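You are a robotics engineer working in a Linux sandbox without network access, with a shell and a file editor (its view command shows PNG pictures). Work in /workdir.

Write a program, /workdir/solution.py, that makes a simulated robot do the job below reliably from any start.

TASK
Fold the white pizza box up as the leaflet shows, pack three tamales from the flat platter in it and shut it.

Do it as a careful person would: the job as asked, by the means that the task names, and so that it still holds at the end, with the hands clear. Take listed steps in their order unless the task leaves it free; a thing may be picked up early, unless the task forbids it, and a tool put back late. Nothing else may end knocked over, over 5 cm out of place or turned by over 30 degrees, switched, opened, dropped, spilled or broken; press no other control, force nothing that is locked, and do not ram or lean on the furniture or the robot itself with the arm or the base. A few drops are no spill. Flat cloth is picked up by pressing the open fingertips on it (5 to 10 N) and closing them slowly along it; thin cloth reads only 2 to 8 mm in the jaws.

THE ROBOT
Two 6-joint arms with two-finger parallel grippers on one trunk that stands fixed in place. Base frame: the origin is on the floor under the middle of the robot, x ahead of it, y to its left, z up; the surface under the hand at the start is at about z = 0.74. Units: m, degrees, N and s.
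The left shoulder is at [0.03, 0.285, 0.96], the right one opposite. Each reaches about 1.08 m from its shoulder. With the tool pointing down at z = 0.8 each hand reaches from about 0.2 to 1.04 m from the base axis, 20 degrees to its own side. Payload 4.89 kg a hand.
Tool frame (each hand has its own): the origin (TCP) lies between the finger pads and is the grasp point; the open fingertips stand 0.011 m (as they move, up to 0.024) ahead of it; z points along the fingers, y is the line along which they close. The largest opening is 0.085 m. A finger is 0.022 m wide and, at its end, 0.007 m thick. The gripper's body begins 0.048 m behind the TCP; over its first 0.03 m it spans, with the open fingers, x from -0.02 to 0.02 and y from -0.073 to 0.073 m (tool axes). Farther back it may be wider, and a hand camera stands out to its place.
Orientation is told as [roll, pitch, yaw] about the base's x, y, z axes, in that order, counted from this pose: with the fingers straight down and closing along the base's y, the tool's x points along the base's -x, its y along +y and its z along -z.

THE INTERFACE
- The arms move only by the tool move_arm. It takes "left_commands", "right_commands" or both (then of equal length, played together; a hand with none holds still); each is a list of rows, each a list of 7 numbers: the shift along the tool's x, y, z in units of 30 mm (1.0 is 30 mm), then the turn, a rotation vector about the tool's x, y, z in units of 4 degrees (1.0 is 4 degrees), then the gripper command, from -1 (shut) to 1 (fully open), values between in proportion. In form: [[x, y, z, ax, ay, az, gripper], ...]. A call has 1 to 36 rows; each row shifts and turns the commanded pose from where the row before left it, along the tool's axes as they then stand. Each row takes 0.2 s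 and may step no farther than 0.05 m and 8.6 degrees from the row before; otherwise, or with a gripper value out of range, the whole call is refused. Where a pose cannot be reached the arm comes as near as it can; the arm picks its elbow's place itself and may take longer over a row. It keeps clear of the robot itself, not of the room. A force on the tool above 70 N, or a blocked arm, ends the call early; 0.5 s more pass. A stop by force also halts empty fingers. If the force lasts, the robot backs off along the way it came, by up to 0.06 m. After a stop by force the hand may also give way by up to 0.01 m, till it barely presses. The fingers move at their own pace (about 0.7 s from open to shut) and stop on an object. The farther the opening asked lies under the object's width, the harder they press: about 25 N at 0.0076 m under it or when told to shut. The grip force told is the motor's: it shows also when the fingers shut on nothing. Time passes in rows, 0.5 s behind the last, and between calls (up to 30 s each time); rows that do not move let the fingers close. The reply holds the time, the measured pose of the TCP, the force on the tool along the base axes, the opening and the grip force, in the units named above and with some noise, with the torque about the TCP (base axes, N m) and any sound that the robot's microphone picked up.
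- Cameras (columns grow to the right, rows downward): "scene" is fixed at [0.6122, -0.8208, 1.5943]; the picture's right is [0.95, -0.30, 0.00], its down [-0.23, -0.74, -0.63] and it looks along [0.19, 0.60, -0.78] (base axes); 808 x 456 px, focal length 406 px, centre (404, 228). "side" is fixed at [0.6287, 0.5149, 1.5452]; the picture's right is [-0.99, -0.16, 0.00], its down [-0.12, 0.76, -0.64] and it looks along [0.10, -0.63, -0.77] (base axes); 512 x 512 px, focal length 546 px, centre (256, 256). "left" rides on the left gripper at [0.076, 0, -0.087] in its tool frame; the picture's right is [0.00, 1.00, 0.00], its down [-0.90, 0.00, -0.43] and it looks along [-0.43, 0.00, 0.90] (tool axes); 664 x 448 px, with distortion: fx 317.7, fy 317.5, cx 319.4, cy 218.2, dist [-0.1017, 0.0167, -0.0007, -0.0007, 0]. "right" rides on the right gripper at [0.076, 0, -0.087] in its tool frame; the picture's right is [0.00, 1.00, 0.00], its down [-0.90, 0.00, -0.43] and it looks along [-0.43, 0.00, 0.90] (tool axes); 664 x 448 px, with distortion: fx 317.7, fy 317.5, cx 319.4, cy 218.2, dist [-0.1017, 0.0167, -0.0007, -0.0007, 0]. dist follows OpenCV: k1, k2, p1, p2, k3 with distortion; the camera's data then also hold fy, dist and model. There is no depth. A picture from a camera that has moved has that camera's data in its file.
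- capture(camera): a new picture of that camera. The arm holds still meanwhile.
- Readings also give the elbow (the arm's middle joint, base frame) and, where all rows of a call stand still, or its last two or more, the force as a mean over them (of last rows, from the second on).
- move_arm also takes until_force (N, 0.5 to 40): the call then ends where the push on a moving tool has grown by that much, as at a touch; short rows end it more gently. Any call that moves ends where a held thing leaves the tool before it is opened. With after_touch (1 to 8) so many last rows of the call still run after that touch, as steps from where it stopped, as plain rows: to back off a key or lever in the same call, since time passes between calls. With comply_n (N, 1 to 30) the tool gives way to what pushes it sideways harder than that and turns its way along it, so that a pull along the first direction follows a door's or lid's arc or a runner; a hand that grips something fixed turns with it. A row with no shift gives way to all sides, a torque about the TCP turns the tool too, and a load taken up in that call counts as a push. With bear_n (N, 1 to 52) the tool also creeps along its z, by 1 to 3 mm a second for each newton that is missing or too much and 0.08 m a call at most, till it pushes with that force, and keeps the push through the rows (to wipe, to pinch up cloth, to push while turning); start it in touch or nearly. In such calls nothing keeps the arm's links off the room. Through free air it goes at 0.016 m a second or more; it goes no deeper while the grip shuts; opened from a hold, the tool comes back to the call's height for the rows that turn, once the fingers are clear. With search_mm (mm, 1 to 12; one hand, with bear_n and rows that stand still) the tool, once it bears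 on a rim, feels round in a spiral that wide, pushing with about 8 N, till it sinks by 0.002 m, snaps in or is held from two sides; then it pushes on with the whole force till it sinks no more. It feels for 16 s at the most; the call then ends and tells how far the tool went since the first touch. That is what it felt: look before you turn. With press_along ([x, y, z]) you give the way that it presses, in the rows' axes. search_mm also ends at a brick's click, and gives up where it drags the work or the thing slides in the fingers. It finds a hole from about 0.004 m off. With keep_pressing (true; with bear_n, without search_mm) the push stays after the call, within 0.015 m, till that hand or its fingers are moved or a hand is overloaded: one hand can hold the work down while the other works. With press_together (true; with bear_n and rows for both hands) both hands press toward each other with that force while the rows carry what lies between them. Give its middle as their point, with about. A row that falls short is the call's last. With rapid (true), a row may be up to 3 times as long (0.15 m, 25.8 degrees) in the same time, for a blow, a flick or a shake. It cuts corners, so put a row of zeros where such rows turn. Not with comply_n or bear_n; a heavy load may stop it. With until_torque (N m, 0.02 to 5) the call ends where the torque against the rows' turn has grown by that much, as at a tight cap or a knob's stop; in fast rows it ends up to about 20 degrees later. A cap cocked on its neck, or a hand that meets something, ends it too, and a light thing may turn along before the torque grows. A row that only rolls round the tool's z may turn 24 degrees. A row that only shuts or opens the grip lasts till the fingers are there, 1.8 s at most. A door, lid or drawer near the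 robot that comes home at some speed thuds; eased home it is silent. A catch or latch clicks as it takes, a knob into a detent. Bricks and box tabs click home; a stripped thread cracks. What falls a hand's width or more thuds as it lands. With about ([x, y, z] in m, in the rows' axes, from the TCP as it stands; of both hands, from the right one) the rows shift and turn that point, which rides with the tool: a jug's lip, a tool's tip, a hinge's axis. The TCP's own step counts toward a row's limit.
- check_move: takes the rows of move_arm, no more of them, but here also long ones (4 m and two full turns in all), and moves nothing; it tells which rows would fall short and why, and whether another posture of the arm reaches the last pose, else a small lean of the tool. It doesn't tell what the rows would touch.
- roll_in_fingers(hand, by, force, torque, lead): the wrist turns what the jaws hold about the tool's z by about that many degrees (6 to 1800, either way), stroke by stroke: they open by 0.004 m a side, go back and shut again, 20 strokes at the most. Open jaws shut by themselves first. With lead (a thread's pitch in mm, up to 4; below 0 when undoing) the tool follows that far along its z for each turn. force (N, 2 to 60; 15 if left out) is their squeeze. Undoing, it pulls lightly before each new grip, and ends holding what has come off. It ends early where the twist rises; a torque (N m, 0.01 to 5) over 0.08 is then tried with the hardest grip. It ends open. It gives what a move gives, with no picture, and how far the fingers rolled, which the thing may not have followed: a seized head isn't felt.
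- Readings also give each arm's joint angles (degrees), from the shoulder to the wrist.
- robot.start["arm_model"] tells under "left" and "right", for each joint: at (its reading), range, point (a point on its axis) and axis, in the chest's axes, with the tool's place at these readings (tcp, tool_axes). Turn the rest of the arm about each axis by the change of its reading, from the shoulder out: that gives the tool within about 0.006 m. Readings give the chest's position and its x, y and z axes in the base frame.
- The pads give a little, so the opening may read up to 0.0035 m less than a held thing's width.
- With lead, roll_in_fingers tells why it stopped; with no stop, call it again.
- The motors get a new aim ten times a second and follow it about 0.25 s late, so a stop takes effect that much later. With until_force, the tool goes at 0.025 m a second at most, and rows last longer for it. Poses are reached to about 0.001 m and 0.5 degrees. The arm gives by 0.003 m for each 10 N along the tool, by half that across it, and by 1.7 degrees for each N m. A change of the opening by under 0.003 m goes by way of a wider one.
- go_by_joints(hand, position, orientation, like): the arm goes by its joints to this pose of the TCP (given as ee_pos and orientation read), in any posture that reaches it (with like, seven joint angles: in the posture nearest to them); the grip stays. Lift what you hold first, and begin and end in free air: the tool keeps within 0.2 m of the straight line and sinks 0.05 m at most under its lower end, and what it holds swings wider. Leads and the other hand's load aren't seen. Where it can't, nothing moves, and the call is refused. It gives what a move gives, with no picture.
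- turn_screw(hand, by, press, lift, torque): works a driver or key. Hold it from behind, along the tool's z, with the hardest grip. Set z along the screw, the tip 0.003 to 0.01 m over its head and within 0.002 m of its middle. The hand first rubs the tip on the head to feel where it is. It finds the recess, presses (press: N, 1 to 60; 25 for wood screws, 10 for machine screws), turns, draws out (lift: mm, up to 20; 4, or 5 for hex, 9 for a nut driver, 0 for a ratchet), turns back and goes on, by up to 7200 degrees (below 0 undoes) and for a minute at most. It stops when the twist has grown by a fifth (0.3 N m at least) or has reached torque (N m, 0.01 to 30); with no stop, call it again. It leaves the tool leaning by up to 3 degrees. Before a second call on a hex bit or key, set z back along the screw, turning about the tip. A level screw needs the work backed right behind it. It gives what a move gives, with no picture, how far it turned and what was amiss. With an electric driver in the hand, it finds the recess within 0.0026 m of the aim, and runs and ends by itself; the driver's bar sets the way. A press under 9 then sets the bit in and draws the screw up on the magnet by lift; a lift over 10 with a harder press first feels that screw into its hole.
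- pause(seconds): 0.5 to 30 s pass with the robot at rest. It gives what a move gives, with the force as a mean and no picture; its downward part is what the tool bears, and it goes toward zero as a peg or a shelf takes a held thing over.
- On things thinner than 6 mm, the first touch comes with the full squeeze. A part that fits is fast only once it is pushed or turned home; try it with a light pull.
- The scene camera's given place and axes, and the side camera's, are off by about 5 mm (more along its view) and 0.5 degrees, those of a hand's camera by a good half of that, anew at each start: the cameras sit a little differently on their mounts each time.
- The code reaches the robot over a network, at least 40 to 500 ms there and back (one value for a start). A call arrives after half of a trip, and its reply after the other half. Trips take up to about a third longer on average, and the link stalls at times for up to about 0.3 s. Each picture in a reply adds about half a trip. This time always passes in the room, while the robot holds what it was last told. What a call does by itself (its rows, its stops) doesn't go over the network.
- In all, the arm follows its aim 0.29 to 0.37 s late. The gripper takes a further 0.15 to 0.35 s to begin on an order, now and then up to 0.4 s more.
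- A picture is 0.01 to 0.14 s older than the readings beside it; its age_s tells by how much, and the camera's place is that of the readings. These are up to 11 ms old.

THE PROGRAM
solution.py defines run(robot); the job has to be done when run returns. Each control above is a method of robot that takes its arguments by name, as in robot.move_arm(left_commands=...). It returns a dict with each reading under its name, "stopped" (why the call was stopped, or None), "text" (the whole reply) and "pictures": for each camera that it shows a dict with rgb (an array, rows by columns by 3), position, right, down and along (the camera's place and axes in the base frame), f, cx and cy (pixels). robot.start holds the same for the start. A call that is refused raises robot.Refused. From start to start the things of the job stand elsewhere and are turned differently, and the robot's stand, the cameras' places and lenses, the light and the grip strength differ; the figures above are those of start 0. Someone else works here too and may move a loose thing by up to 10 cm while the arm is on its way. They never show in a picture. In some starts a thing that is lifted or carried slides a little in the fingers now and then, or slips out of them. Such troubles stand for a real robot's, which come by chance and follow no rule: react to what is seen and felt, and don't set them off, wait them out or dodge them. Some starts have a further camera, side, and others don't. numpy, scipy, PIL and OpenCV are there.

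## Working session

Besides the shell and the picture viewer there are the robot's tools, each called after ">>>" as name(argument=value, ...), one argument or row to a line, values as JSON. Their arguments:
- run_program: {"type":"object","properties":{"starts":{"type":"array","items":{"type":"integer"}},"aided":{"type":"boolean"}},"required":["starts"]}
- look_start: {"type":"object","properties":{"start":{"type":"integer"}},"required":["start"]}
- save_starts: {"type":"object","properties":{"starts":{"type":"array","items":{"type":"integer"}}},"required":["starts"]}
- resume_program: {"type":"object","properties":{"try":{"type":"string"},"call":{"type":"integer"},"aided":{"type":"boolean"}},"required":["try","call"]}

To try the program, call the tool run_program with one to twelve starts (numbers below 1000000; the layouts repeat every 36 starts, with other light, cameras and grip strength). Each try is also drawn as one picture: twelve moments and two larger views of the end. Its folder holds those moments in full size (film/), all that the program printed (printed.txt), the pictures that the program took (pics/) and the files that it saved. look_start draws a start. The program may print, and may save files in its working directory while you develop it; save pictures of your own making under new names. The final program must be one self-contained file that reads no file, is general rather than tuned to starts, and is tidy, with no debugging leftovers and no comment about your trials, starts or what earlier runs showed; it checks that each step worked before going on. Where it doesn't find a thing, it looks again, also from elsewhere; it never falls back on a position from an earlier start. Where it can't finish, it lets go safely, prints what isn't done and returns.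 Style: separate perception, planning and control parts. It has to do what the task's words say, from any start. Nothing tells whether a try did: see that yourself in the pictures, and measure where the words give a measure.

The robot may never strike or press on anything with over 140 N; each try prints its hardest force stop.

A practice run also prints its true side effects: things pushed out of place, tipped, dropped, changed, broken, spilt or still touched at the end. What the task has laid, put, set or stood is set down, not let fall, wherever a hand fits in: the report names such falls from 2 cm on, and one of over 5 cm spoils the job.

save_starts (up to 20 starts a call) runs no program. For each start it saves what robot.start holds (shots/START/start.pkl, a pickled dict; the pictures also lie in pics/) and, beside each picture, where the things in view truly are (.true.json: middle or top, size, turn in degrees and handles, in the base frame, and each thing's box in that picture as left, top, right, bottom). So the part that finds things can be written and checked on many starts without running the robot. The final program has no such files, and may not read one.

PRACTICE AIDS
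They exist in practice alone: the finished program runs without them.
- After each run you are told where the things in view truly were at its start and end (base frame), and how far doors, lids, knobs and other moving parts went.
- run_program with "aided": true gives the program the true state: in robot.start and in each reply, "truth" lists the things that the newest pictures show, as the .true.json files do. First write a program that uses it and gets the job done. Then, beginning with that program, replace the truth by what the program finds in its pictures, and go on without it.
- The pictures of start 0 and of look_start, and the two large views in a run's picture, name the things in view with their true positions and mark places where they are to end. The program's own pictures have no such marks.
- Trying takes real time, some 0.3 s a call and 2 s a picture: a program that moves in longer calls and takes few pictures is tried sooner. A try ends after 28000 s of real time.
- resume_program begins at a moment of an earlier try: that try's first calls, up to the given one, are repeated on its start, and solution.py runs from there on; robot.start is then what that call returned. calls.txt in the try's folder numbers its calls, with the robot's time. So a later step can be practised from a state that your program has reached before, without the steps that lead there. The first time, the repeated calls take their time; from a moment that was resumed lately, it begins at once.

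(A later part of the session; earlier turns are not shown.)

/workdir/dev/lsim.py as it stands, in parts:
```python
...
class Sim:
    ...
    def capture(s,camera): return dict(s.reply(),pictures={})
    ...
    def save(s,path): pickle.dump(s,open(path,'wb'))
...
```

```bash
cd /workdir && cat src/e_control.py; cat dev/hook.py; sed -n 225,300p runs/051_start3785/calls.txt | tr '\n' ';'
```

```text
# ========================================================================= control

def between(start, goal, count):
    """Poses at even steps from one pose to another."""
    swing = Rotation.from_matrix(start[1].T @ goal[1]).as_rotvec()
    return [(start[0] + (goal[0] - start[0]) * t, start[1] @ Rotation.from_rotvec(swing * t).as_matrix(), goal[2])
            for t in np.arange(1, count + 1) / count]


class Arms:
    """Moves both hands through poses given in the base frame."""

    ROWS_PER_CALL = 36
    STIFFNESS = 1.65  # N per mm

    def __init__(self, robot):
        self.robot = robot
        self.reading, self.clicks, self.last_moved = robot.start, 0, HANDS
        self.aim = {h: (*self.measured(h), self.opening(h)) for h in HANDS}

    def measured(self, hand):
        axes = Rotation.from_euler("xyz", self.reading[hand + "_orientation"], degrees=True)
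        return np.array(self.reading[hand + "_ee_pos"]), axes.as_matrix() @ TOOL_DOWN

    def opening(self, hand):
        return 1000 * self.reading[hand + "_opening"]

    def force(self, hand):
        return np.array(self.reading[hand + "_ft_force"])

    def adopt(self, hand):
        """Count further rows from where the hand really is."""
        self.aim[hand] = (*self.measured(hand), self.aim[hand][2])

    def wait(self, seconds):
        self.reading = self.listen(self.robot.pause(seconds=seconds))

    def listen(self, reply):
        """Counts the clicks that a reply tells of, and hands it on."""
        self.clicks += str(reply.get("heard")).count("click")
        return reply

    def raised(self, hand, mm):
        position, axes, opening = self.aim[hand]
        return position + UP * mm / 1000, axes, opening

    def go(self, hand, *poses, exact=False, **options):
        return self.move({hand: list(poses)}, exact=[hand] if exact else [], **options)

    def travel(self, goals):
        """Both hands go straight through free air, and arrive together."""
        count = max(len(self._subdivide(hand, [goal], 40.0, False)) for hand, goal in goals.items())
        self.move({hand: between(self.aim[hand], goal, count) for hand, goal in goals.items()})

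    def descend(self, goals):
        """The hands come down to poses at which they should touch nothing yet."""
        if self.move({hand: [goal] for hand, goal in goals.items()}, step=10, exact=goals, until_force=8):
            raise Trouble("a hand met something on the way down")

    def press(self, hand, pose_at, force):
        """From just over the card, goes on through the poses given for each height till the hand presses with that force."""
        self.go(hand, pose_at(CARD - 0.7 * force / self.STIFFNESS), step=2.5)
        self.go(hand, self.raised(hand, -np.clip((force - self.force(hand)[2]) / 2.2, -5, 8)), step=1.5)

    def ease(self, hand):
        """Takes the pressure off the card, but stays just over it."""
        self.go(hand, (self.measured(hand)[0] + UP * 0.004, *self.aim[hand][1:]), step=4)

    def move(self, ways, step=45.0, exact=(), carrying=False, **options):
        """Play the hands' lists of poses together, in rows of at most `step` mm.

        Long rows end a millimetre or two off, so the hands named in `exact` end with short ones.
        Returns whether a touch asked for with until_force ended the move.
        """
        self.last_moved = tuple(ways)
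        steps = step if isinstance(step, dict) else dict.fromkeys(ways, step)
        paths = {h: self._subdivide(h, poses, steps[h], h in exact) for h, poses in ways.items()}
        if self._play(paths, carrying, options):
            return True
        astray = [h for h in ways if h in exact and np.linalg.norm(self.force(h)) < 2.5
                  and np.linalg.norm(self.measured(h)[0] - self.aim[h][0]) > 0.0014]
        if astray:
            goals = {h: self.aim[h] for h in astray}
            self.aim.update({h: (self.measured(h)[0], *goals[h][1:]) for h in astray})
            self._play({h: self._subdivide(h, [goals[h]], 3.0, True) for h in astray}, carrying, {})
        return False

    def _play(self, paths, carrying, options, resumes=2):
        count = max(map(len, paths.values()))
        paths = {h: path + path[-1:] * (count - len(path)) for h, path in paths.items()}
        for first in range(0, count, self.ROWS_PER_CALL):
            part = {h: path[first:first + self.ROWS_PER_CALL] for h, path in paths.items()}
            commands = {h + "_commands": self._rows(h, path) for h, path in part.items()}
            self.reading = self.listen(self.robot.move_arm(**commands, **options))
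            self.aim.update({h: path[-1] for h, path in part.items()})
            stopped = self.reading["stopped"] or self._fell_short()
            if not stopped:
                continue
            wanted = dict(self.aim)
            for hand in HANDS:
                self.adopt(hand)
            if "until_force" in options and "as was asked" in stopped:
                return True
            row = re.search(r"row (\d+)", stopped)
            if not (row and resumes and self._is_harmless(stopped, paths, carrying)):
                raise Trouble(stopped)
            rest = {h: path[min(count, first + int(row[1])) - 1:] for h, path in paths.items()}
            wanted.update({h: path[0] for h, path in rest.items()})
            self._play({h: self._subdivide(h, [wanted[h]], 3.0, False) for h in HANDS}, carrying, {}, 0)
            return self._play(rest, carrying, options, resumes - 1)
        return False

    def _is_harmless(self, stopped, moving, carrying):
        """A panel that slid off the fingers is no reason to give up a move, nor a passing jolt on a hand at rest."""
        if "left the tool" in stopped:
            return not carrying
        return any(f"({h} hand)" in stopped for h in HANDS if h not in moving) and \
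            max(np.linalg.norm(self.force(h)) for h in HANDS) < 12

    def _fell_short(self):
        return next((f"{key}: {text}" for key, text in self.reading.items()
                     if isinstance(text, str) and key != "text" and "short by" in text), None)

    def _subdivide(self, hand, poses, step, exact, step_degrees=8.4):
        path = []
        for start, goal in zip([self.aim[hand], *poses], poses):
            swing = np.degrees(Rotation.from_matrix(start[1].T @ goal[1]).magnitude())
            count = max(0.5, 1000 * np.linalg.norm(goal[0] - start[0]) / step, swing / step_degrees)
            path += between(start, goal, int(np.ceil(count - 1e-6)))
        if exact:
            position = path[-1][0]
            back = next((p - position for p, _, _ in [self.aim[hand], *path][::-1]
                         if np.linalg.norm(p - position) > 0.001), UP * 0.002)
            back *= min(1.0, 0.004 / np.linalg.norm(back))
            path[-1:] = [(position + back * t, *path[-1][1:]) for t in (1.0, 0.75, 0.5, 0.25, 0.0)]
        return path

    def _rows(self, hand, path):
        position, axes, _ = self.aim[hand]
        rows = []
        for goal, goal_axes, opening in path:
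            shift = axes.T @ (goal - position) / 0.03
            swing = Rotation.from_matrix(axes.T @ goal_axes).as_rotvec(degrees=True) / 4
            grip = np.clip(2 * opening / MAX_OPENING - 1, -1, 1)
            rows.append([float(x) for x in (*shift, *swing, grip)])
            position, axes = goal, goal_axes
        return rows


# ---- development hooks (not part of the final program)
import pickle, traceback
SH={'right side':('side',1),'left side':('side',-1),'right front ear':('ear',1,-1),'left front ear':('ear',-1,-1),'right back ear':('ear',1,1),'left back ear':('ear',-1,1),'front wall':'front','wall top':'top','inner wall':'inner','back wall':'back','lid':'lid','right lid wing':('wing',1),'left lid wing':('wing',-1),'lid flap':'flap'}
PIV={'right side':(86.5,0),'left side':(-86.5,0),'front wall':(0,-91.6),'back wall':(0,91.6)}
ECHO=False; NCALL=[0]; TRUTH={}; NOW=[0]; SAVE=True
def nm(n): return n if isinstance(n,str) else n[0][0].upper()+''.join('+' if k>0 else '-' for k in n[1:])
def log(*a):
    s=f'#{NCALL[0]} {NOW[0]:.0f}s '+' '.join(map(str,a))
    if ECHO: print(s)
    else: open('log.txt','a').write(s+'\n')
def true_frame():
    T={k[16:]:t for k,t in TRUTH.items() if k.startswith('white pizza box')}
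    if '' not in T: return None
    a=[(0,0)]+[uv for n,uv in PIV.items() if n in T]; b=[T['']['centre'][:2]]+[T[n]['pivot'][:2] for n in PIV if n in T]
    a=np.array(a)/1000; b=np.array(b); y0=np.radians(T['']['yaw'])
    H=(a-a.mean(0)).T@(b-b.mean(0))+0.01*np.array([[np.cos(y0),np.sin(y0)],[0,0]])
    y=np.arctan2(H[0,1]-H[1,0],H[0,0]+H[1,1]); R=np.array([[np.cos(y),-np.sin(y)],[np.sin(y),np.cos(y)]])
    return Frame([*(b.mean(0)-R@a.mean(0)),0.74],np.degrees(y))
def true_angles(): return {SH[k[16:]]:t['now'] for k,t in TRUTH.items() if k[16:] in SH}
def state():
    f=true_frame(); return (f'{f.origin[0]*1000:.0f},{f.origin[1]*1000:.0f},{f.yaw:.0f} ' if f else '')+' '.join(f'{nm(n)}={a:.0f}' for n,a in true_angles().items() if abs(a)>1.5)
class Spy:
    def __init__(s,r): s._r=r; s.start=r.start; s.Refused=r.Refused
    def __getattr__(s,k):
        def f(**kw):
            r=getattr(s._r,k)(**kw); NCALL[0]+=1; NOW[0]=r.get('time_s',NOW[0])
            if k!='capture' or kw['camera']=='left': TRUTH.clear()
            for i,t in enumerate(r.get('truth',[])): TRUTH[t['name']+(str(np.round(t['centre'],2)) if t['name']=='tamale' else '')]=t
            ex={a:b for a,b in r.items() if isinstance(b,(str,list)) and b and not a.startswith(('left_','right_','chest','text','truth','left joints','right joints','taken'))}
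            if ex: log(str(ex)[:200])
            if k!='capture' and not ECHO:
                g=lambda h:f"{np.round(np.array(r[h+'_ee_pos'])*1000).astype(int).tolist()} F{np.round(r[h+'_ft_force']).astype(int).tolist()} o{r[h+'_opening']*1000:.1f}"
                tm=[(*np.round(np.array(t['centre'])*1000).astype(int).tolist(),t['yaw'],t.get('tilt')) for t in r.get('truth',[]) if t['name']=='tamale']
                open('moves.txt','a').write(f"#{NCALL[0]} {NOW[0]:.0f}s L{g('left')} R{g('right')} {state()} {tm}\n")
            return r
        return f
_locate=locate_box
def locate_box(views,box,loose=(),unsure=(),**kw):
    f=_locate(views,box,loose,unsure,**kw); T=true_frame(); ta=true_angles(); un={n for c in unsure for n in c[0]}
    e=np.round([*T.local(f.box.frame.origin)[:2],wrap(f.box.frame.yaw-T.yaw)],1).tolist() if T else ''
    o=f.box.frame
    log(f'look {o.origin[0]*1000:.0f},{o.origin[1]*1000:.0f},{wrap(o.yaw):.0f} err{e} n{f.found} s{f.share:.2f} d{f.doubt:.1f}',' '.join(f"{nm(n)}={a:.0f}"+(f'({ta[n]:.0f})' if n in ta else '') for n,a in f.box.angles.items() if n in un or abs(ta.get(n,a)-a)>4))
    if SAVE:
        vs=[({**v.picture,'rgb':cv2.imencode('.png',v.picture['rgb'])[1]},v.lens.error,v.lens.tint,v.opening) for v in views]
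        pickle.dump((vs,(box.frame.origin,box.frame.yaw,box.angles),list(loose),list(unsure),kw,(o.origin,o.yaw,f.box.angles),dict(TRUTH)),open(f'look_{NCALL[0]:03d}.pkl','wb'))
    return f
_cal=Eyes.calibrate
def cal(s,views,height=None):
    _cal(s,views,height); T=true_frame(); log('cal',np.round([*T.local(s.box.frame.origin),wrap(s.box.frame.yaw-T.yaw)],1) if T else s.box.frame.origin,s.edge,[l.error.round(1).tolist() for l in s.lenses.values()])
Eyes.calibrate=cal
_ft=find_tamales
def find_tamales(views,box,edge,around=None):
    out=_ft(views,box,edge,around); tr=[t for t in TRUTH.values() if t['name']=='tamale']; o=[]
    for t in out:
        k=min(tr,key=lambda a:np.hypot(*(t.origin[:2]-a['centre'][:2])),default=None)
        o.append(f"{t.origin[0]*1000:.0f},{t.origin[1]*1000:.0f},{t.yaw:.0f}"+(str(np.round([*t.local(k['centre'])[:2],wrap(2*(k['yaw']-t.yaw))/2]).astype(int).tolist()) if k else ''))
    log('tamales',*o); return out
find_tamales.__name__='ft'
_persist=Job.persist
def persist(s,words,step):
    def st():
        log('==',words)
        try: step()
        except Trouble as e: log('TROUBLE',e,'|',state()); raise
    return _persist(s,words,st)
Job.persist=persist
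_run=run
def run(robot):
    try: _run(Spy(robot))
    except Exception: log(traceback.format_exc()); print('CRASH')
    log('END',state())
225 516.3 s move_arm;226 518.3 s move_arm;227 518.5 s capture;228 523.1 s move_arm;229 525.4 s move_arm;230 527.3 s move_arm;231 531.1 s move_arm;232 533.2 s move_arm;233 536.2 s move_arm;234 539.4 s move_arm;235 541.3 s move_arm;236 544.5 s move_arm;237 544.8 s capture;238 545.3 s capture;239 546.8 s move_arm;240 547.0 s capture;241 547.5 s capture;242 554.9 s move_arm;243 555.1 s capture;244 557.3 s move_arm;245 557.6 s capture;246 559.7 s move_arm;247 559.9 s capture;248 563.3 s move_arm;249 563.6 s capture;250 567.9 s move_arm;251 570.2 s move_arm;252 572.3 s move_arm;253 574.8 s move_arm;254 575.1 s capture;255 575.5 s capture;256 578.0 s move_arm;257 581.0 s move_arm;258 582.8 s move_arm;259 585.2 s move_arm;260 587.1 s move_arm;261 588.2 s move_arm;262 591.3 s move_arm;263 591.8 s capture;264 592.2 s capture;265 596.9 s move_arm;266 597.1 s capture;267 597.5 s capture;268 605.4 s move_arm;269 605.6 s capture;270 609.1 s move_arm;271 609.4 s capture;272 614.0 s move_arm;273 616.3 s move_arm;274 618.3 s move_arm;275 623.0 s move_arm;276 623.3 s capture;277 623.7 s capture;278 626.3 s move_arm;279 629.2 s move_arm;280 632.2 s move_arm;281 634.4 s move_arm;282 636.3 s move_arm;283 637.4 s move_arm;284 640.7 s move_arm;285 641.0 s capture;286 641.4 s capture;287 647.1 s move_arm;288 647.4 s capture;289 647.8 s capture;290 655.8 s move_arm;291 656.1 s capture;292 659.4 s move_arm;293 661.5 s move_arm;294 661.8 s capture;295 666.1 s move_arm;296 668.2 s move_arm;297 670.1 s move_arm;298 675.7 s move_arm;299 675.9 s capture;300 676.4 s capture;
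```

```bash
cd /workdir && cat > solution.py <<'EOF'
def run(robot):
    print(robot.start["text"][:900])
    for c in ("left", "right", "scene"):
        r = robot.capture(camera=c)
        print(c, [(t["centre"], t["yaw"], t.get("tilt")) for t in r.get("truth", []) if t["name"] in ("tamale", "flat platter")])
EOF
cat src/d_planning.py | sed -n 1,140p
```

```text
# ======================================================================== planning

ARM_BASES = {"left": np.array([0.06, 0.42, 0.96]), "right": np.array([0.06, -0.42, 0.96])}
HOVER = 80.0
TAMALE_SLOTS = (-43.0, 8.0, 59.0)


def reach_to_spare(hand, pose):
    """How much farther (mm) the arm could stretch at a pose."""
    position, axes, _ = pose
    wrist = position - axes[:, 2] * 0.242 - ARM_BASES[hand]
    plane = np.arctan2(wrist[1], wrist[0]) + np.sign(ARM_BASES[hand][1]) * np.arcsin(0.1333 / np.hypot(*wrist[:2]))
    ahead = np.array([np.cos(plane), np.sin(plane), 0.0])
    link = unit(np.cross(np.cross(UP, ahead), axes[:, 2]))
    joint = wrist - 0.0997 * link * np.sign(link @ ahead)
    return 1000 * (0.8172 - np.hypot(joint @ ahead, joint[2]))


def reaching_lean(hand, poses_with, leans):
    """The first of the leans with which the hand reaches all its poses."""
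    for lean in leans:
        if min(reach_to_spare(hand, pose) for pose in poses_with(lean)) > 8:
            return lean
    raise Trouble(f"out of the {hand} hand's reach")


def overview(number=0, box_y=-0.2):
    """Poses from which the left camera sees the platter and the right one the box; each number gives others."""
    x, y, lean = ((0.72, 0.2, 8), (0.76, 0.08, -8), (0.76, 0.33, -8))[number % 3]
    room = Frame([0, 0, NOMINAL_HEIGHT], 0)
    return {"left": room.hand(1000 * x, 1000 * y, 370, (lean, 0), (-1, 0), MAX_OPENING),
            "right": room.hand(1000 * x, 1000 * min(box_y - 0.05, y - 0.33), 370, (lean, 0), (-1, 0), MAX_OPENING)}


def side_views(middle, apart):
    """Poses, so many mm apart, from which the two cameras look at a point of the table from opposite sides."""
    room = Frame([0.7, np.clip(middle[1], -0.32, 0.0), middle[2]], 0)
    return {hand: room.hand(0, apart / 2 * side, 250, (0, 5 * side), (0, side), MAX_OPENING)
            for hand, side in zip(HANDS, (1, -1))}


def backed_off(hand, pose):
    """The pose drawn back along the fingers, as far as the arm's reach lets it."""
    backed = [(pose[0] - pose[1][:, 2] * mm / 1000, *pose[1:]) for mm in (80, 55, 30)]
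    return next((other for other in backed if reach_to_spare(hand, other) > 3), pose)


def way_out(hand, pose):
    """Out to the hand's own side and up."""
    position, axes, opening = pose
    side = np.sign(ARM_BASES[hand][1])
    if position[2] < NOMINAL_HEIGHT + 0.26:
        position = position + (-0.05, 0.08 * side, 0.06)
    y = np.clip(position[1], 0.15, 0.45) if side > 0 else np.clip(position[1], -0.65, -0.3)
    return [(position, axes, opening), (np.array([0.66, y, 1.08]), axes, opening)]


def work_place(frame, edge, platter, is_locked):
    """Where the box is folded: square to the table, its near side over the edge, in both hands' reach."""
    near = Plan(frame).near
    areas = [(-120, 120, -140, 400), (-165, 165, 140, 330)] if is_locked else \
            [(-110, 110, -240, 400), (-165, 165, -180, 330), (35 * near - 40, 35 * near + 40, -300, 0)]
    for y in np.arange(-0.235 if near < 0 else -0.08 if is_locked else -0.165, -0.3, -0.005):
        place = Frame([edge + 0.1, y, frame.origin[2]], 90 + 90 * near)
        u, v, _ = place.local(platter).T
        if not any(np.any((u0 < u) & (u < u1) & (v0 < v) & (v < v1)) for u0, u1, v0, v1 in areas):
            break
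    return place


def next_stop(frame, goal, platter):
    """Where to slide the box next: to the goal or, if it would brush the platter, away from that first."""
    def brushed(stop):
        frames = [a.toward(b, t) for a, b in ((frame, stop), (stop, goal)) for t in np.linspace(0.1, 1, 10)]
        return sum(np.sum(BLANK.panel_at(f.local(platter)[:, :2] * 0.97) >= 0) for f in frames)

    stops = [Frame(frame.origin + (dx, dy, 0), frame.yaw) for dx, dy in ((0, -0.03), (-0.03, -0.03), (0, -0.06))]
    best = min(stops, key=brushed)
    return best if brushed(best) + 10 < brushed(frame.toward(goal, 0.5)) else goal


class Plan:
    """The hands' poses for the steps of the job, with the box where it now lies."""

    def __init__(self, frame):
        self.frame = frame
        self.near = 1 if frame.axes[0, 0] < 0 else -1
        self.front_hand, self.lid_hand = HANDS[::self.near]
        self.homeward = (self.near, 0)

    def hand_at(self, end):
        return self.lid_hand if end > 0 else self.front_hand

    def leans(self, hand, lean=(0, 0)):
        toward_base = unit(self.frame.local(ARM_BASES[hand])[:2])
        return [lean + toward_base * extra for extra in range(0, 31, 3)]

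    def holder(self, hand, v, lean, u=0.0, frames=()):
        """Gives the pose of a hand that holds the card down at u, v, for any height of its fingertips."""
        def pose(z, frame=self.frame, tilt=None):
            tilt = chosen if tilt is None else tilt
            spot = (u, v) + np.tan(np.radians(tilt)) * max(0.0, z - CARD)
            return frame.low_hand(*spot, z, tilt, (0, np.sign(lean)))

        chosen = reaching_lean(hand, lambda tilt: [pose(z, f, tilt) for z in (HOVER, -20) for f in (self.frame, *frames)],
                               self.leans(hand, (0, lean)))
        return pose

    def draggers(self, edge, goal):
        """Holders on the floor and on the lid, both well over the table."""
        def across(v):
            return np.clip((self.frame.point((0, v, 0))[0] - edge - 0.06) * 1000, -50, 0) * self.near

        return {hand: self.holder(hand, v, lean, across(v), [goal])
                for hand, v, lean in ((self.front_hand, -30, -24), (self.lid_hand, 205, 15))}

    def ear_way(self, side, end, peak):
        """Round behind an ear, in with it to `peak` degrees, and back out."""
        def way(lean):
            poses = []
            for angle in [*np.arange(-20, peak - 8, 20), peak, 120, 100, 80, 60]:
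                standoff = 1.5 + HALF_FINGER * abs(cosd(angle)) + 9 * abs(sind(angle)) + 18 * (angle < 0)
                spot = ((SIDE_HINGE + 1, EAR_HINGE) + 42 * heading(angle + 90) + standoff * heading(angle)) * (side, end)
                inside = np.clip((angle - 100) / 40, 0, 1)
                tilt = lean - (inside * side * max(0, 10 + side * lean[0]), 0)
                poses.append((*(spot - np.tan(np.radians(tilt)) * 12 * (1 - inside)), 22 - 13 * inside, tilt))
            poses = [(*poses[0][:2], HOVER, poses[0][3]), *poses, (*poses[-1][:2], HOVER, poses[-1][3])]
            return [self.frame.hand(*pose, self.homeward) for pose in poses]

        poses = way(reaching_lean(self.hand_at(end), way, self.leans(self.hand_at(end))))
        return poses[:-5], poses[-5:]

    def roller(self, v, z, lean=0.0, opening=45.0):
        """The front hand with the outside of its inner fingertip at v, z; the other finger backs the wall."""
        spot = (v, z) - (opening / 2 + FINGER_THICK) * heading(lean)
        return self.frame.hand(35 * self.near, *spot, (0, -lean), self.homeward, opening)

    def front_way(self, curl):
```

>>> resume_program(
  try="051_start3785",
  call=231,
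  aided=true,
)

```text
start 3785: the program ran to its end; ended at 521 s after 3 calls; force stops 0; side effects: none; picture: runs/052_start3785/film.png
truly, at the start (base frame, m): white pizza box middle [0.78, 0.052, 0.741], turned 175.0 degrees; tamale middle [0.982, 0.244, 0.759], turned -162.0 degrees; white pizza box inside top [0.78, 0.051, 0.743], turned 175.0 degrees; tamale middle [0.964, 0.317, 0.759], turned -168.0 degrees; tamale middle [0.946, 0.389, 0.759], turned -163.0 degrees; white pizza box right lid wing middle [0.657, -0.172, 0.741], turned to 0.0 degrees (shut 90.0, open 0.0); white pizza box right back ear middle [0.657, -0.055, 0.741], turned to 0.0 degrees (shut 90.0, open 0.0); white pizza box lid middle [0.759, -0.178, 0.741], turned to -0.0 degrees (shut 90.0, open 0.0); white pizza box right side middle [0.667, 0.062, 0.741], turned to -0.0 degrees (shut 90.0, open 0.0); white pizza box back wall middle [0.769, -0.066, 0.741], turned to -0.0 degrees (shut 90.0, open 0.0); white pizza box lid flap middle [0.75, -0.286, 0.741], turned to 0.0 degrees (shut 90.0, open 0.0); white pizza box inner wall middle [0.796, 0.229, 0.741], turned to -0.0 degrees (shut 90.0, open 0.0); white pizza box right front ear middle [0.678, 0.179, 0.741], turned to -0.0 degrees (shut 90.0, open 0.0); white pizza box wall top middle [0.793, 0.2, 0.741], turned to -0.0 degrees (shut 90.0, open 0.0); white pizza box front wall middle [0.791, 0.17, 0.741], turned to -0.0 degrees (shut 90.0, open 0.0); white pizza box left lid wing middle [0.861, -0.191, 0.741], turned to 0.0 degrees (shut 90.0, open 0.0)
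truly, at the end (base frame, m): white pizza box middle [0.77, -0.085, 0.742], turned 180.0 degrees; tamale middle [0.851, 0.067, 0.751], turned -174.0 degrees; white pizza box inside top [0.77, -0.086, 0.743], turned 180.0 degrees; tamale middle [0.964, 0.317, 0.759], turned -168.0 degrees; tamale middle [0.946, 0.389, 0.759], turned -163.0 degrees; white pizza box wall top middle [0.77, 0.004, 0.794], turned to 92.6 degrees (shut 90.0, open 0.0); white pizza box inner wall middle [0.77, 0.0, 0.768], turned to 86.6 degrees (shut 90.0, open 0.0); white pizza box front wall middle [0.77, 0.007, 0.768], turned to 89.5 degrees (shut 90.0, open 0.0); white pizza box left front ear middle [0.828, 0.003, 0.768], turned to 89.6 degrees (shut 90.0, open 0.0); white pizza box right front ear middle [0.713, 0.004, 0.768], turned to 89.6 degrees (shut 90.0, open 0.0); white pizza box left side middle [0.856, -0.085, 0.768], turned to 89.6 degrees (shut 90.0, open 0.0); white pizza box right side middle [0.683, -0.084, 0.768], turned to 89.6 degrees (shut 90.0, open 0.0); white pizza box lid flap middle [0.767, -0.416, 0.759], turned to 50.8 degrees (shut 90.0, open 0.0); white pizza box left back ear middle [0.826, -0.173, 0.768], turned to 90.7 degrees (shut 90.0, open 0.0); white pizza box right back ear middle [0.712, -0.171, 0.768], turned to 93.1 degrees (shut 90.0, open 0.0); white pizza box left lid wing middle [0.849, -0.32, 0.762], turned to 92.1 degrees (shut 90.0, open 0.0)
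truly, parts that move: white pizza box right lid wing turns from 90 (shut) to 0 (open) degrees: 0 at the start, 0 to 163.7 on the way, 96.2 at the end; white pizza box right back ear turns from 90 (shut) to 0 (open) degrees: 0 at the start, -56.4 to 161.7 on the way, 93.1 at the end; white pizza box lid turns from 90 (shut) to 0 (open) degrees: -0 at the start, -0.5 to 0.1 on the way, 0 at the end; white pizza box right side turns from 90 (shut) to 0 (open) degrees: -0 at the start, -0 to 154.3 on the way, 89.6 at the end; white pizza box back wall turns from 90 (shut) to 0 (open) degrees: -0 at the start, -0.9 to 1.9 on the way, -0 at the end; white pizza box lid flap turns from 90 (shut) to 0 (open) degrees: 0 at the start, 0 to 93.4 on the way, 50.8 at the end; white pizza box inner wall turns from 90 (shut) to 0 (open) degrees: -0 at the start, -1.6 to 109.4 on the way, 86.6 at the end; white pizza box right front ear turns from 90 (shut) to 0 (open) degrees: -0 at the start, -56.5 to 154.8 on the way, 89.6 at the end
time_s: 520.1
left_ee_pos: [0.7853, -0.0139, 0.8416]
left_orientation: [-0.2, -9.3, 1.7]
left_ft_force: [0.7, 1.6, -1.3]
left_torque: [-0.13, 0.09, -0.06]
left_opening: 0.0
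left_grip_force: 25.3
left_joint angles: [22.9, 53.0, 0.0, 59.4, 121.0, 93.8, 24.3]
left_elbow: [0.3691, 0.2821, 1.217]
right_ee_pos: [0.7702, -0.4276, 0.9155]
right_orientation: [-0.1, -10.0, 89.8]
right_ft_force: [0.7, 0.7, 0.4]
right_torque: [-0.03, 0.02, -0.01]
right_opening: 0.0001
right_grip_force: 24.5
right_joint angles: [-14.9, 34.0, 0.0, 79.1, 110.7, 80.2, -105.0]
right_elbow: [0.2907, -0.4755, 1.3145]
left joints allow a turn about the tool's z of: [200.0, -150.0]
chest position: [0.0004, 0.0003, 0.96]
chest axes: [[1.0, -0.0004, -0.0005], [0.0004, 1.0, -0.0005], [0.0005, 0.0005, 1.0]]
stopped in row 15 (left hand): the held thing left the tool; the commanded pose is now the measured one
left [([0.851, 0.067, 0.751], -174.0, 0), ([0.964, 0.317, 0.759], -168.0, 0), ([0.946, 0.389, 0.759], -163.0, 0)]
right [([0.851, 0.067, 0.751], -174.0, 0), ([0.964, 0.317, 0.759], -168.0, 0), ([0.946, 0.389, 0.759], -163.0, 0)]
scene [([0.851, 0.067, 0.751], -174.0, 0), ([0.964, 0.317, 0.759], -168.0, 0), ([0.946, 0.389, 0.759], -163.0, 0)]
```

```bash
cd /workdir && cp old/solution_050.py solution.py; ls -t runs | head -3; ls runs/052*/pics | tail -5
```

```text
052_start3785
051_start3970
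051_start3600
275_left.png
276_right.json
276_right.png
277_scene.json
277_scene.png
```

```bash
cd /workdir && python3 -c "
from PIL import Image
import glob
ps=sorted(glob.glob('runs/052_start3785/pics/27[567]*.png'))
ims=[Image.open(p).convert('RGB') for p in ps]
o=Image.new('RGB',(sum(i.width for i in ims),456));x=0
for i in ims: o.paste(i,(x,0));x+=i.width
o.save('/tmp/a.png')"; sed -n 140,330p src/d_planning.py
```

```text
    def front_way(self, curl):
        """Under the lifted front, up with it, and over to roll down its inner wall, which is bent by `curl` already."""
        def under(angle, slide=0.0):
            slope = angle + curl
            along = min(np.interp(slope, (45, 89), (39, 47)) + slide, 53 - curl / 5)
            spot = (-END_HINGE, 0) + WALL * heading(180 - angle) + along * heading(180 - slope)
            return self.roller(*spot, np.interp(slope, (45, 89), (40, 0)), np.interp(angle, (35, 75), (0, 45)))

        approach = [self.roller(-214, 65, 20, 0), self.roller(-214, 13, 40, 0)]
        rise = [under(a) for a in np.linspace(7 - 0.42 * curl, 89, 15)]
        roll = [self.roller(-93 + (53 - a / 5) * sind(a), 55 + (53 - a / 5) * cosd(a) + 1.5 * sind(a))
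                for a in range(10, 91, 10) if a >= curl]
        tuck = [self.roller(v, z) for v, z in ((-58, 50), (-59, 44), (-61, 38), (-63, 30))]
        return approach, rise, [under(89, 5)], roll + tuck

    def curled_front_way(self):
        """The same for a front that has sprung back half rolled: the outer finger stands it up."""
        def backing(v, z, lean, opening=45.0):
            return self.roller(*((v, z) + (opening + FINGER_THICK) * heading(lean)), lean, opening)

        return ([backing(-200, 65, 42), backing(-175, 30, 42)], [backing(-100, 32, 42)], [backing(-93, 33, 42)],
                [backing(-94, 33, 25, 38), backing(-97, 31, 10, 33), backing(-99, 30, 0, 30)])

    def astride_front(self, opening, z, across=35.0, v=-88.2):
        return self.frame.hand(across * self.near, v, z, camera=self.homeward, opening=opening)

    def astride_side(self, opening, z):
        return self.frame.hand((SIDE_HINGE + 1) * self.near, 30 * self.near, z, camera=(0, self.near), opening=opening)

    def over_front(self, z, v=-86.0):
        """The lid hand on the far half of the front wall's top, nearer to the middle where reach demands."""
        def pose(lean, z=z, v=v):
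            return self.frame.hand((1.5 * lean[1] - 105) * self.near, v, z, (lean[0] * self.near, lean[1]), (0, 1))

        return pose(reaching_lean(self.lid_hand, lambda lean: [pose(lean, 85, -86)], [(-5, 29), (0, 33), (0, 37), (3, 39)]))

    def parked(self, hand):
        """Beyond the hand's own end of the box, looking at it."""
        end = 1 if hand == self.lid_hand else -1
        return self.frame.hand(0, 50 + 290 * end, 150, (0, 10 * end), (0, end))

    def astride_wing(self, back, lid, opening, off=0.0):
        """The lid hand over the near wing, `off` mm short of it, for these angles of back wall and lid."""
        slope = back + lid
        spot = ((END_HINGE, 1.5) + heading(back) * (WALL + min(1.5, back / 6)) + heading(slope) * 95
                + heading(slope + 90) * 24 + heading(slope + 45) * off)
        lean = (-4 * cosd(45) / cosd(45 - slope) * self.near, 45 - slope)
        return self.frame.hand((WING_HINGE - 1.6 - off * 0.05) * self.near, *spot, lean, (0, 1), opening)

    def behind(self, v, z):
        return self.frame.hand(0, v, z, (0, 40), (0, 1))

    def on_lid(self, back, lid, radius):
        """The lid hand on the outside of the lid, `radius` from its crease, for these angles of back wall and lid."""
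        slope = back + lid
        standoff = 1.5 + HALF_FINGER * abs(sind(slope - 140))
        return self.behind(*((END_HINGE, 1.5) + WALL * heading(back) + radius * heading(slope) + standoff * heading(slope - 90)))

    def backstop(self, gap, z=35.0):
        return self.behind(END_HINGE + 1.5 + HALF_FINGER * cosd(40) + gap, z)

    def on_flap(self, lid, flap, dv=0.0, dz=0.0):
        """The front hand on the outside of the flap, with the back wall upright."""
        slope = 90 + lid + flap
        spot = ((END_HINGE, WALL + 1.5) + LID_LENGTH * heading(90 + lid) + 24 * heading(slope)
                + 1.5 * heading(slope - 90) - HALF_FINGER * heading(16) + (dv, dz))
        return self.frame.hand(0, *spot, (0, -16), (0, -1))

    def slot(self, v):
        return Frame(self.frame.point((0, v, 0)), self.frame.yaw + 90 - 90 * self.near)


class Fold:
    """Poses for lifting a flat panel by its edge and folding it over, while the other hand holds the card down."""

    def __init__(self, plan, panel):
        self.frame = plan.frame
        if panel in ("front", "flap"):
            end = 1 if panel == "flap" else -1
            self.crease, self.width, v, lean = (FLAP_HINGE, FLAP_WIDTH, 215, -28) if end > 0 else (END_HINGE, FRONT_LENGTH, 15, 24)
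            self.outward = self.camera = np.array([0, end])
            self.middle = self.along = np.zeros(2)
            self.pusher, self.holding = plan.hand_at(end), plan.hand_at(-end)
        else:
            self.crease, self.width, middle = (SIDE_HINGE, SIDE_WIDTH, 0) if panel[0] == "side" else (WING_HINGE, WING_WIDTH, 238)
            self.outward, self.camera = np.array([panel[1], 0]), plan.homeward
            self.middle, self.along = np.array([0, middle]), np.array([0, plan.near])
            self.pusher, self.holding = "right", "left"
            v, lean = middle - 35 * plan.near, -28 * plan.near
        self.holder = plan.holder(self.holding, v, lean)

    def pose(self, out, z, along=0.0):
        """The pushing finger with its side `out` mm outside of the crease."""
        spot = self.middle + self.outward * (self.crease + out + HALF_FINGER) + self.along * along
        return self.frame.hand(*spot, z, camera=self.camera)

    def beside(self, z):
        return self.pose(self.width + 7, z)

    def lift_way(self, edge):
        """Press against the cut edge, carry it up by friction, and let it go."""
        is_long = self.width > 100
        radius, top = self.width - (5.5 if is_long else 8), 54 if is_long else 56
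        depth = -6 if self.pose(radius - HALF_FINGER, 0)[0][0] < edge - 0.008 else -2
        lift = [self.pose(self.width + 4, depth), self.pose(radius, depth), self.pose(radius, depth)]
        lift += [self.pose(radius * cosd(a), depth + radius * sind(a)) for a in np.linspace(0, top, 9)]
        if is_long:
            return lift, [self.pose(self.width - 22, 0.75 * self.width), self.pose(self.width - 30, 125)]
        return lift, [self.pose(self.width - 12, self.width - 7, 15), self.pose(self.width + 10, 28, 35)]

    def fold_way(self, peak):
        """In under the lifted edge, over to `peak` degrees, and back."""
        height = min(32, self.width - 15)

        def over(angle):
            return self.pose(*((0, 1.5) + (height + 2) * heading(angle) + 1.5 * heading(angle - 90)), 35)

        there = [self.pose(self.width + 10, 28, 35), self.pose(self.width + 6, 3, 35)]
        there += [self.pose(self.width * cosd(a) + 1.5 * sind(a), np.clip(self.width * sind(a) - 15, 3, height), 35)
                  for a in range(20, 91, 10)]
        there += [over(a) for a in np.linspace(90, peak, 8)[1:]]
        back = [over(a) for a in (140, 120, 100, 75) if 0.6 * peak < a < peak]
        return there, back + [self.pose(30, 40, 35), self.pose(40, HOVER, 35)]


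class Grip:
    """Poses of the left hand for taking a tamale and laying it down elsewhere, leaning only as reach demands."""

    def __init__(self, tamale, slot):
        toward_base = tamale.local(ARM_BASES["left"])[:2]
        self.tamale = Frame(tamale.origin, tamale.yaw + 180 * (toward_base[0] < 0))
        side = np.sign(toward_base[0] * toward_base[1])
        leans = sorted(((along, side * across) for along in range(0, 34, 3) for across in range(0, 25, 3)),
                       key=lambda lean: lean[0] + 3 * abs(lean[1]))
        self.lean = reaching_lean("left", lambda lean: [self.taking(z, 0, lean) for z in (10, HOVER)]
                                  + [self.laying(slot, z, 0, lean) for z in (10, HOVER)], leans)

    def taking(self, z, opening, lean=None):
        """The fingers, if shut on the tamale, would reach down to z."""
        return (*self.tamale.low_hand(0, 0, z, lean or self.lean, opening=TAMALE[1])[:2], opening)

    def laying(self, slot, z, opening, lean=None):
        return (*slot.low_hand(0, 0, z, (min(25, (lean or self.lean)[0]), 0), opening=TAMALE[1])[:2], opening)
```

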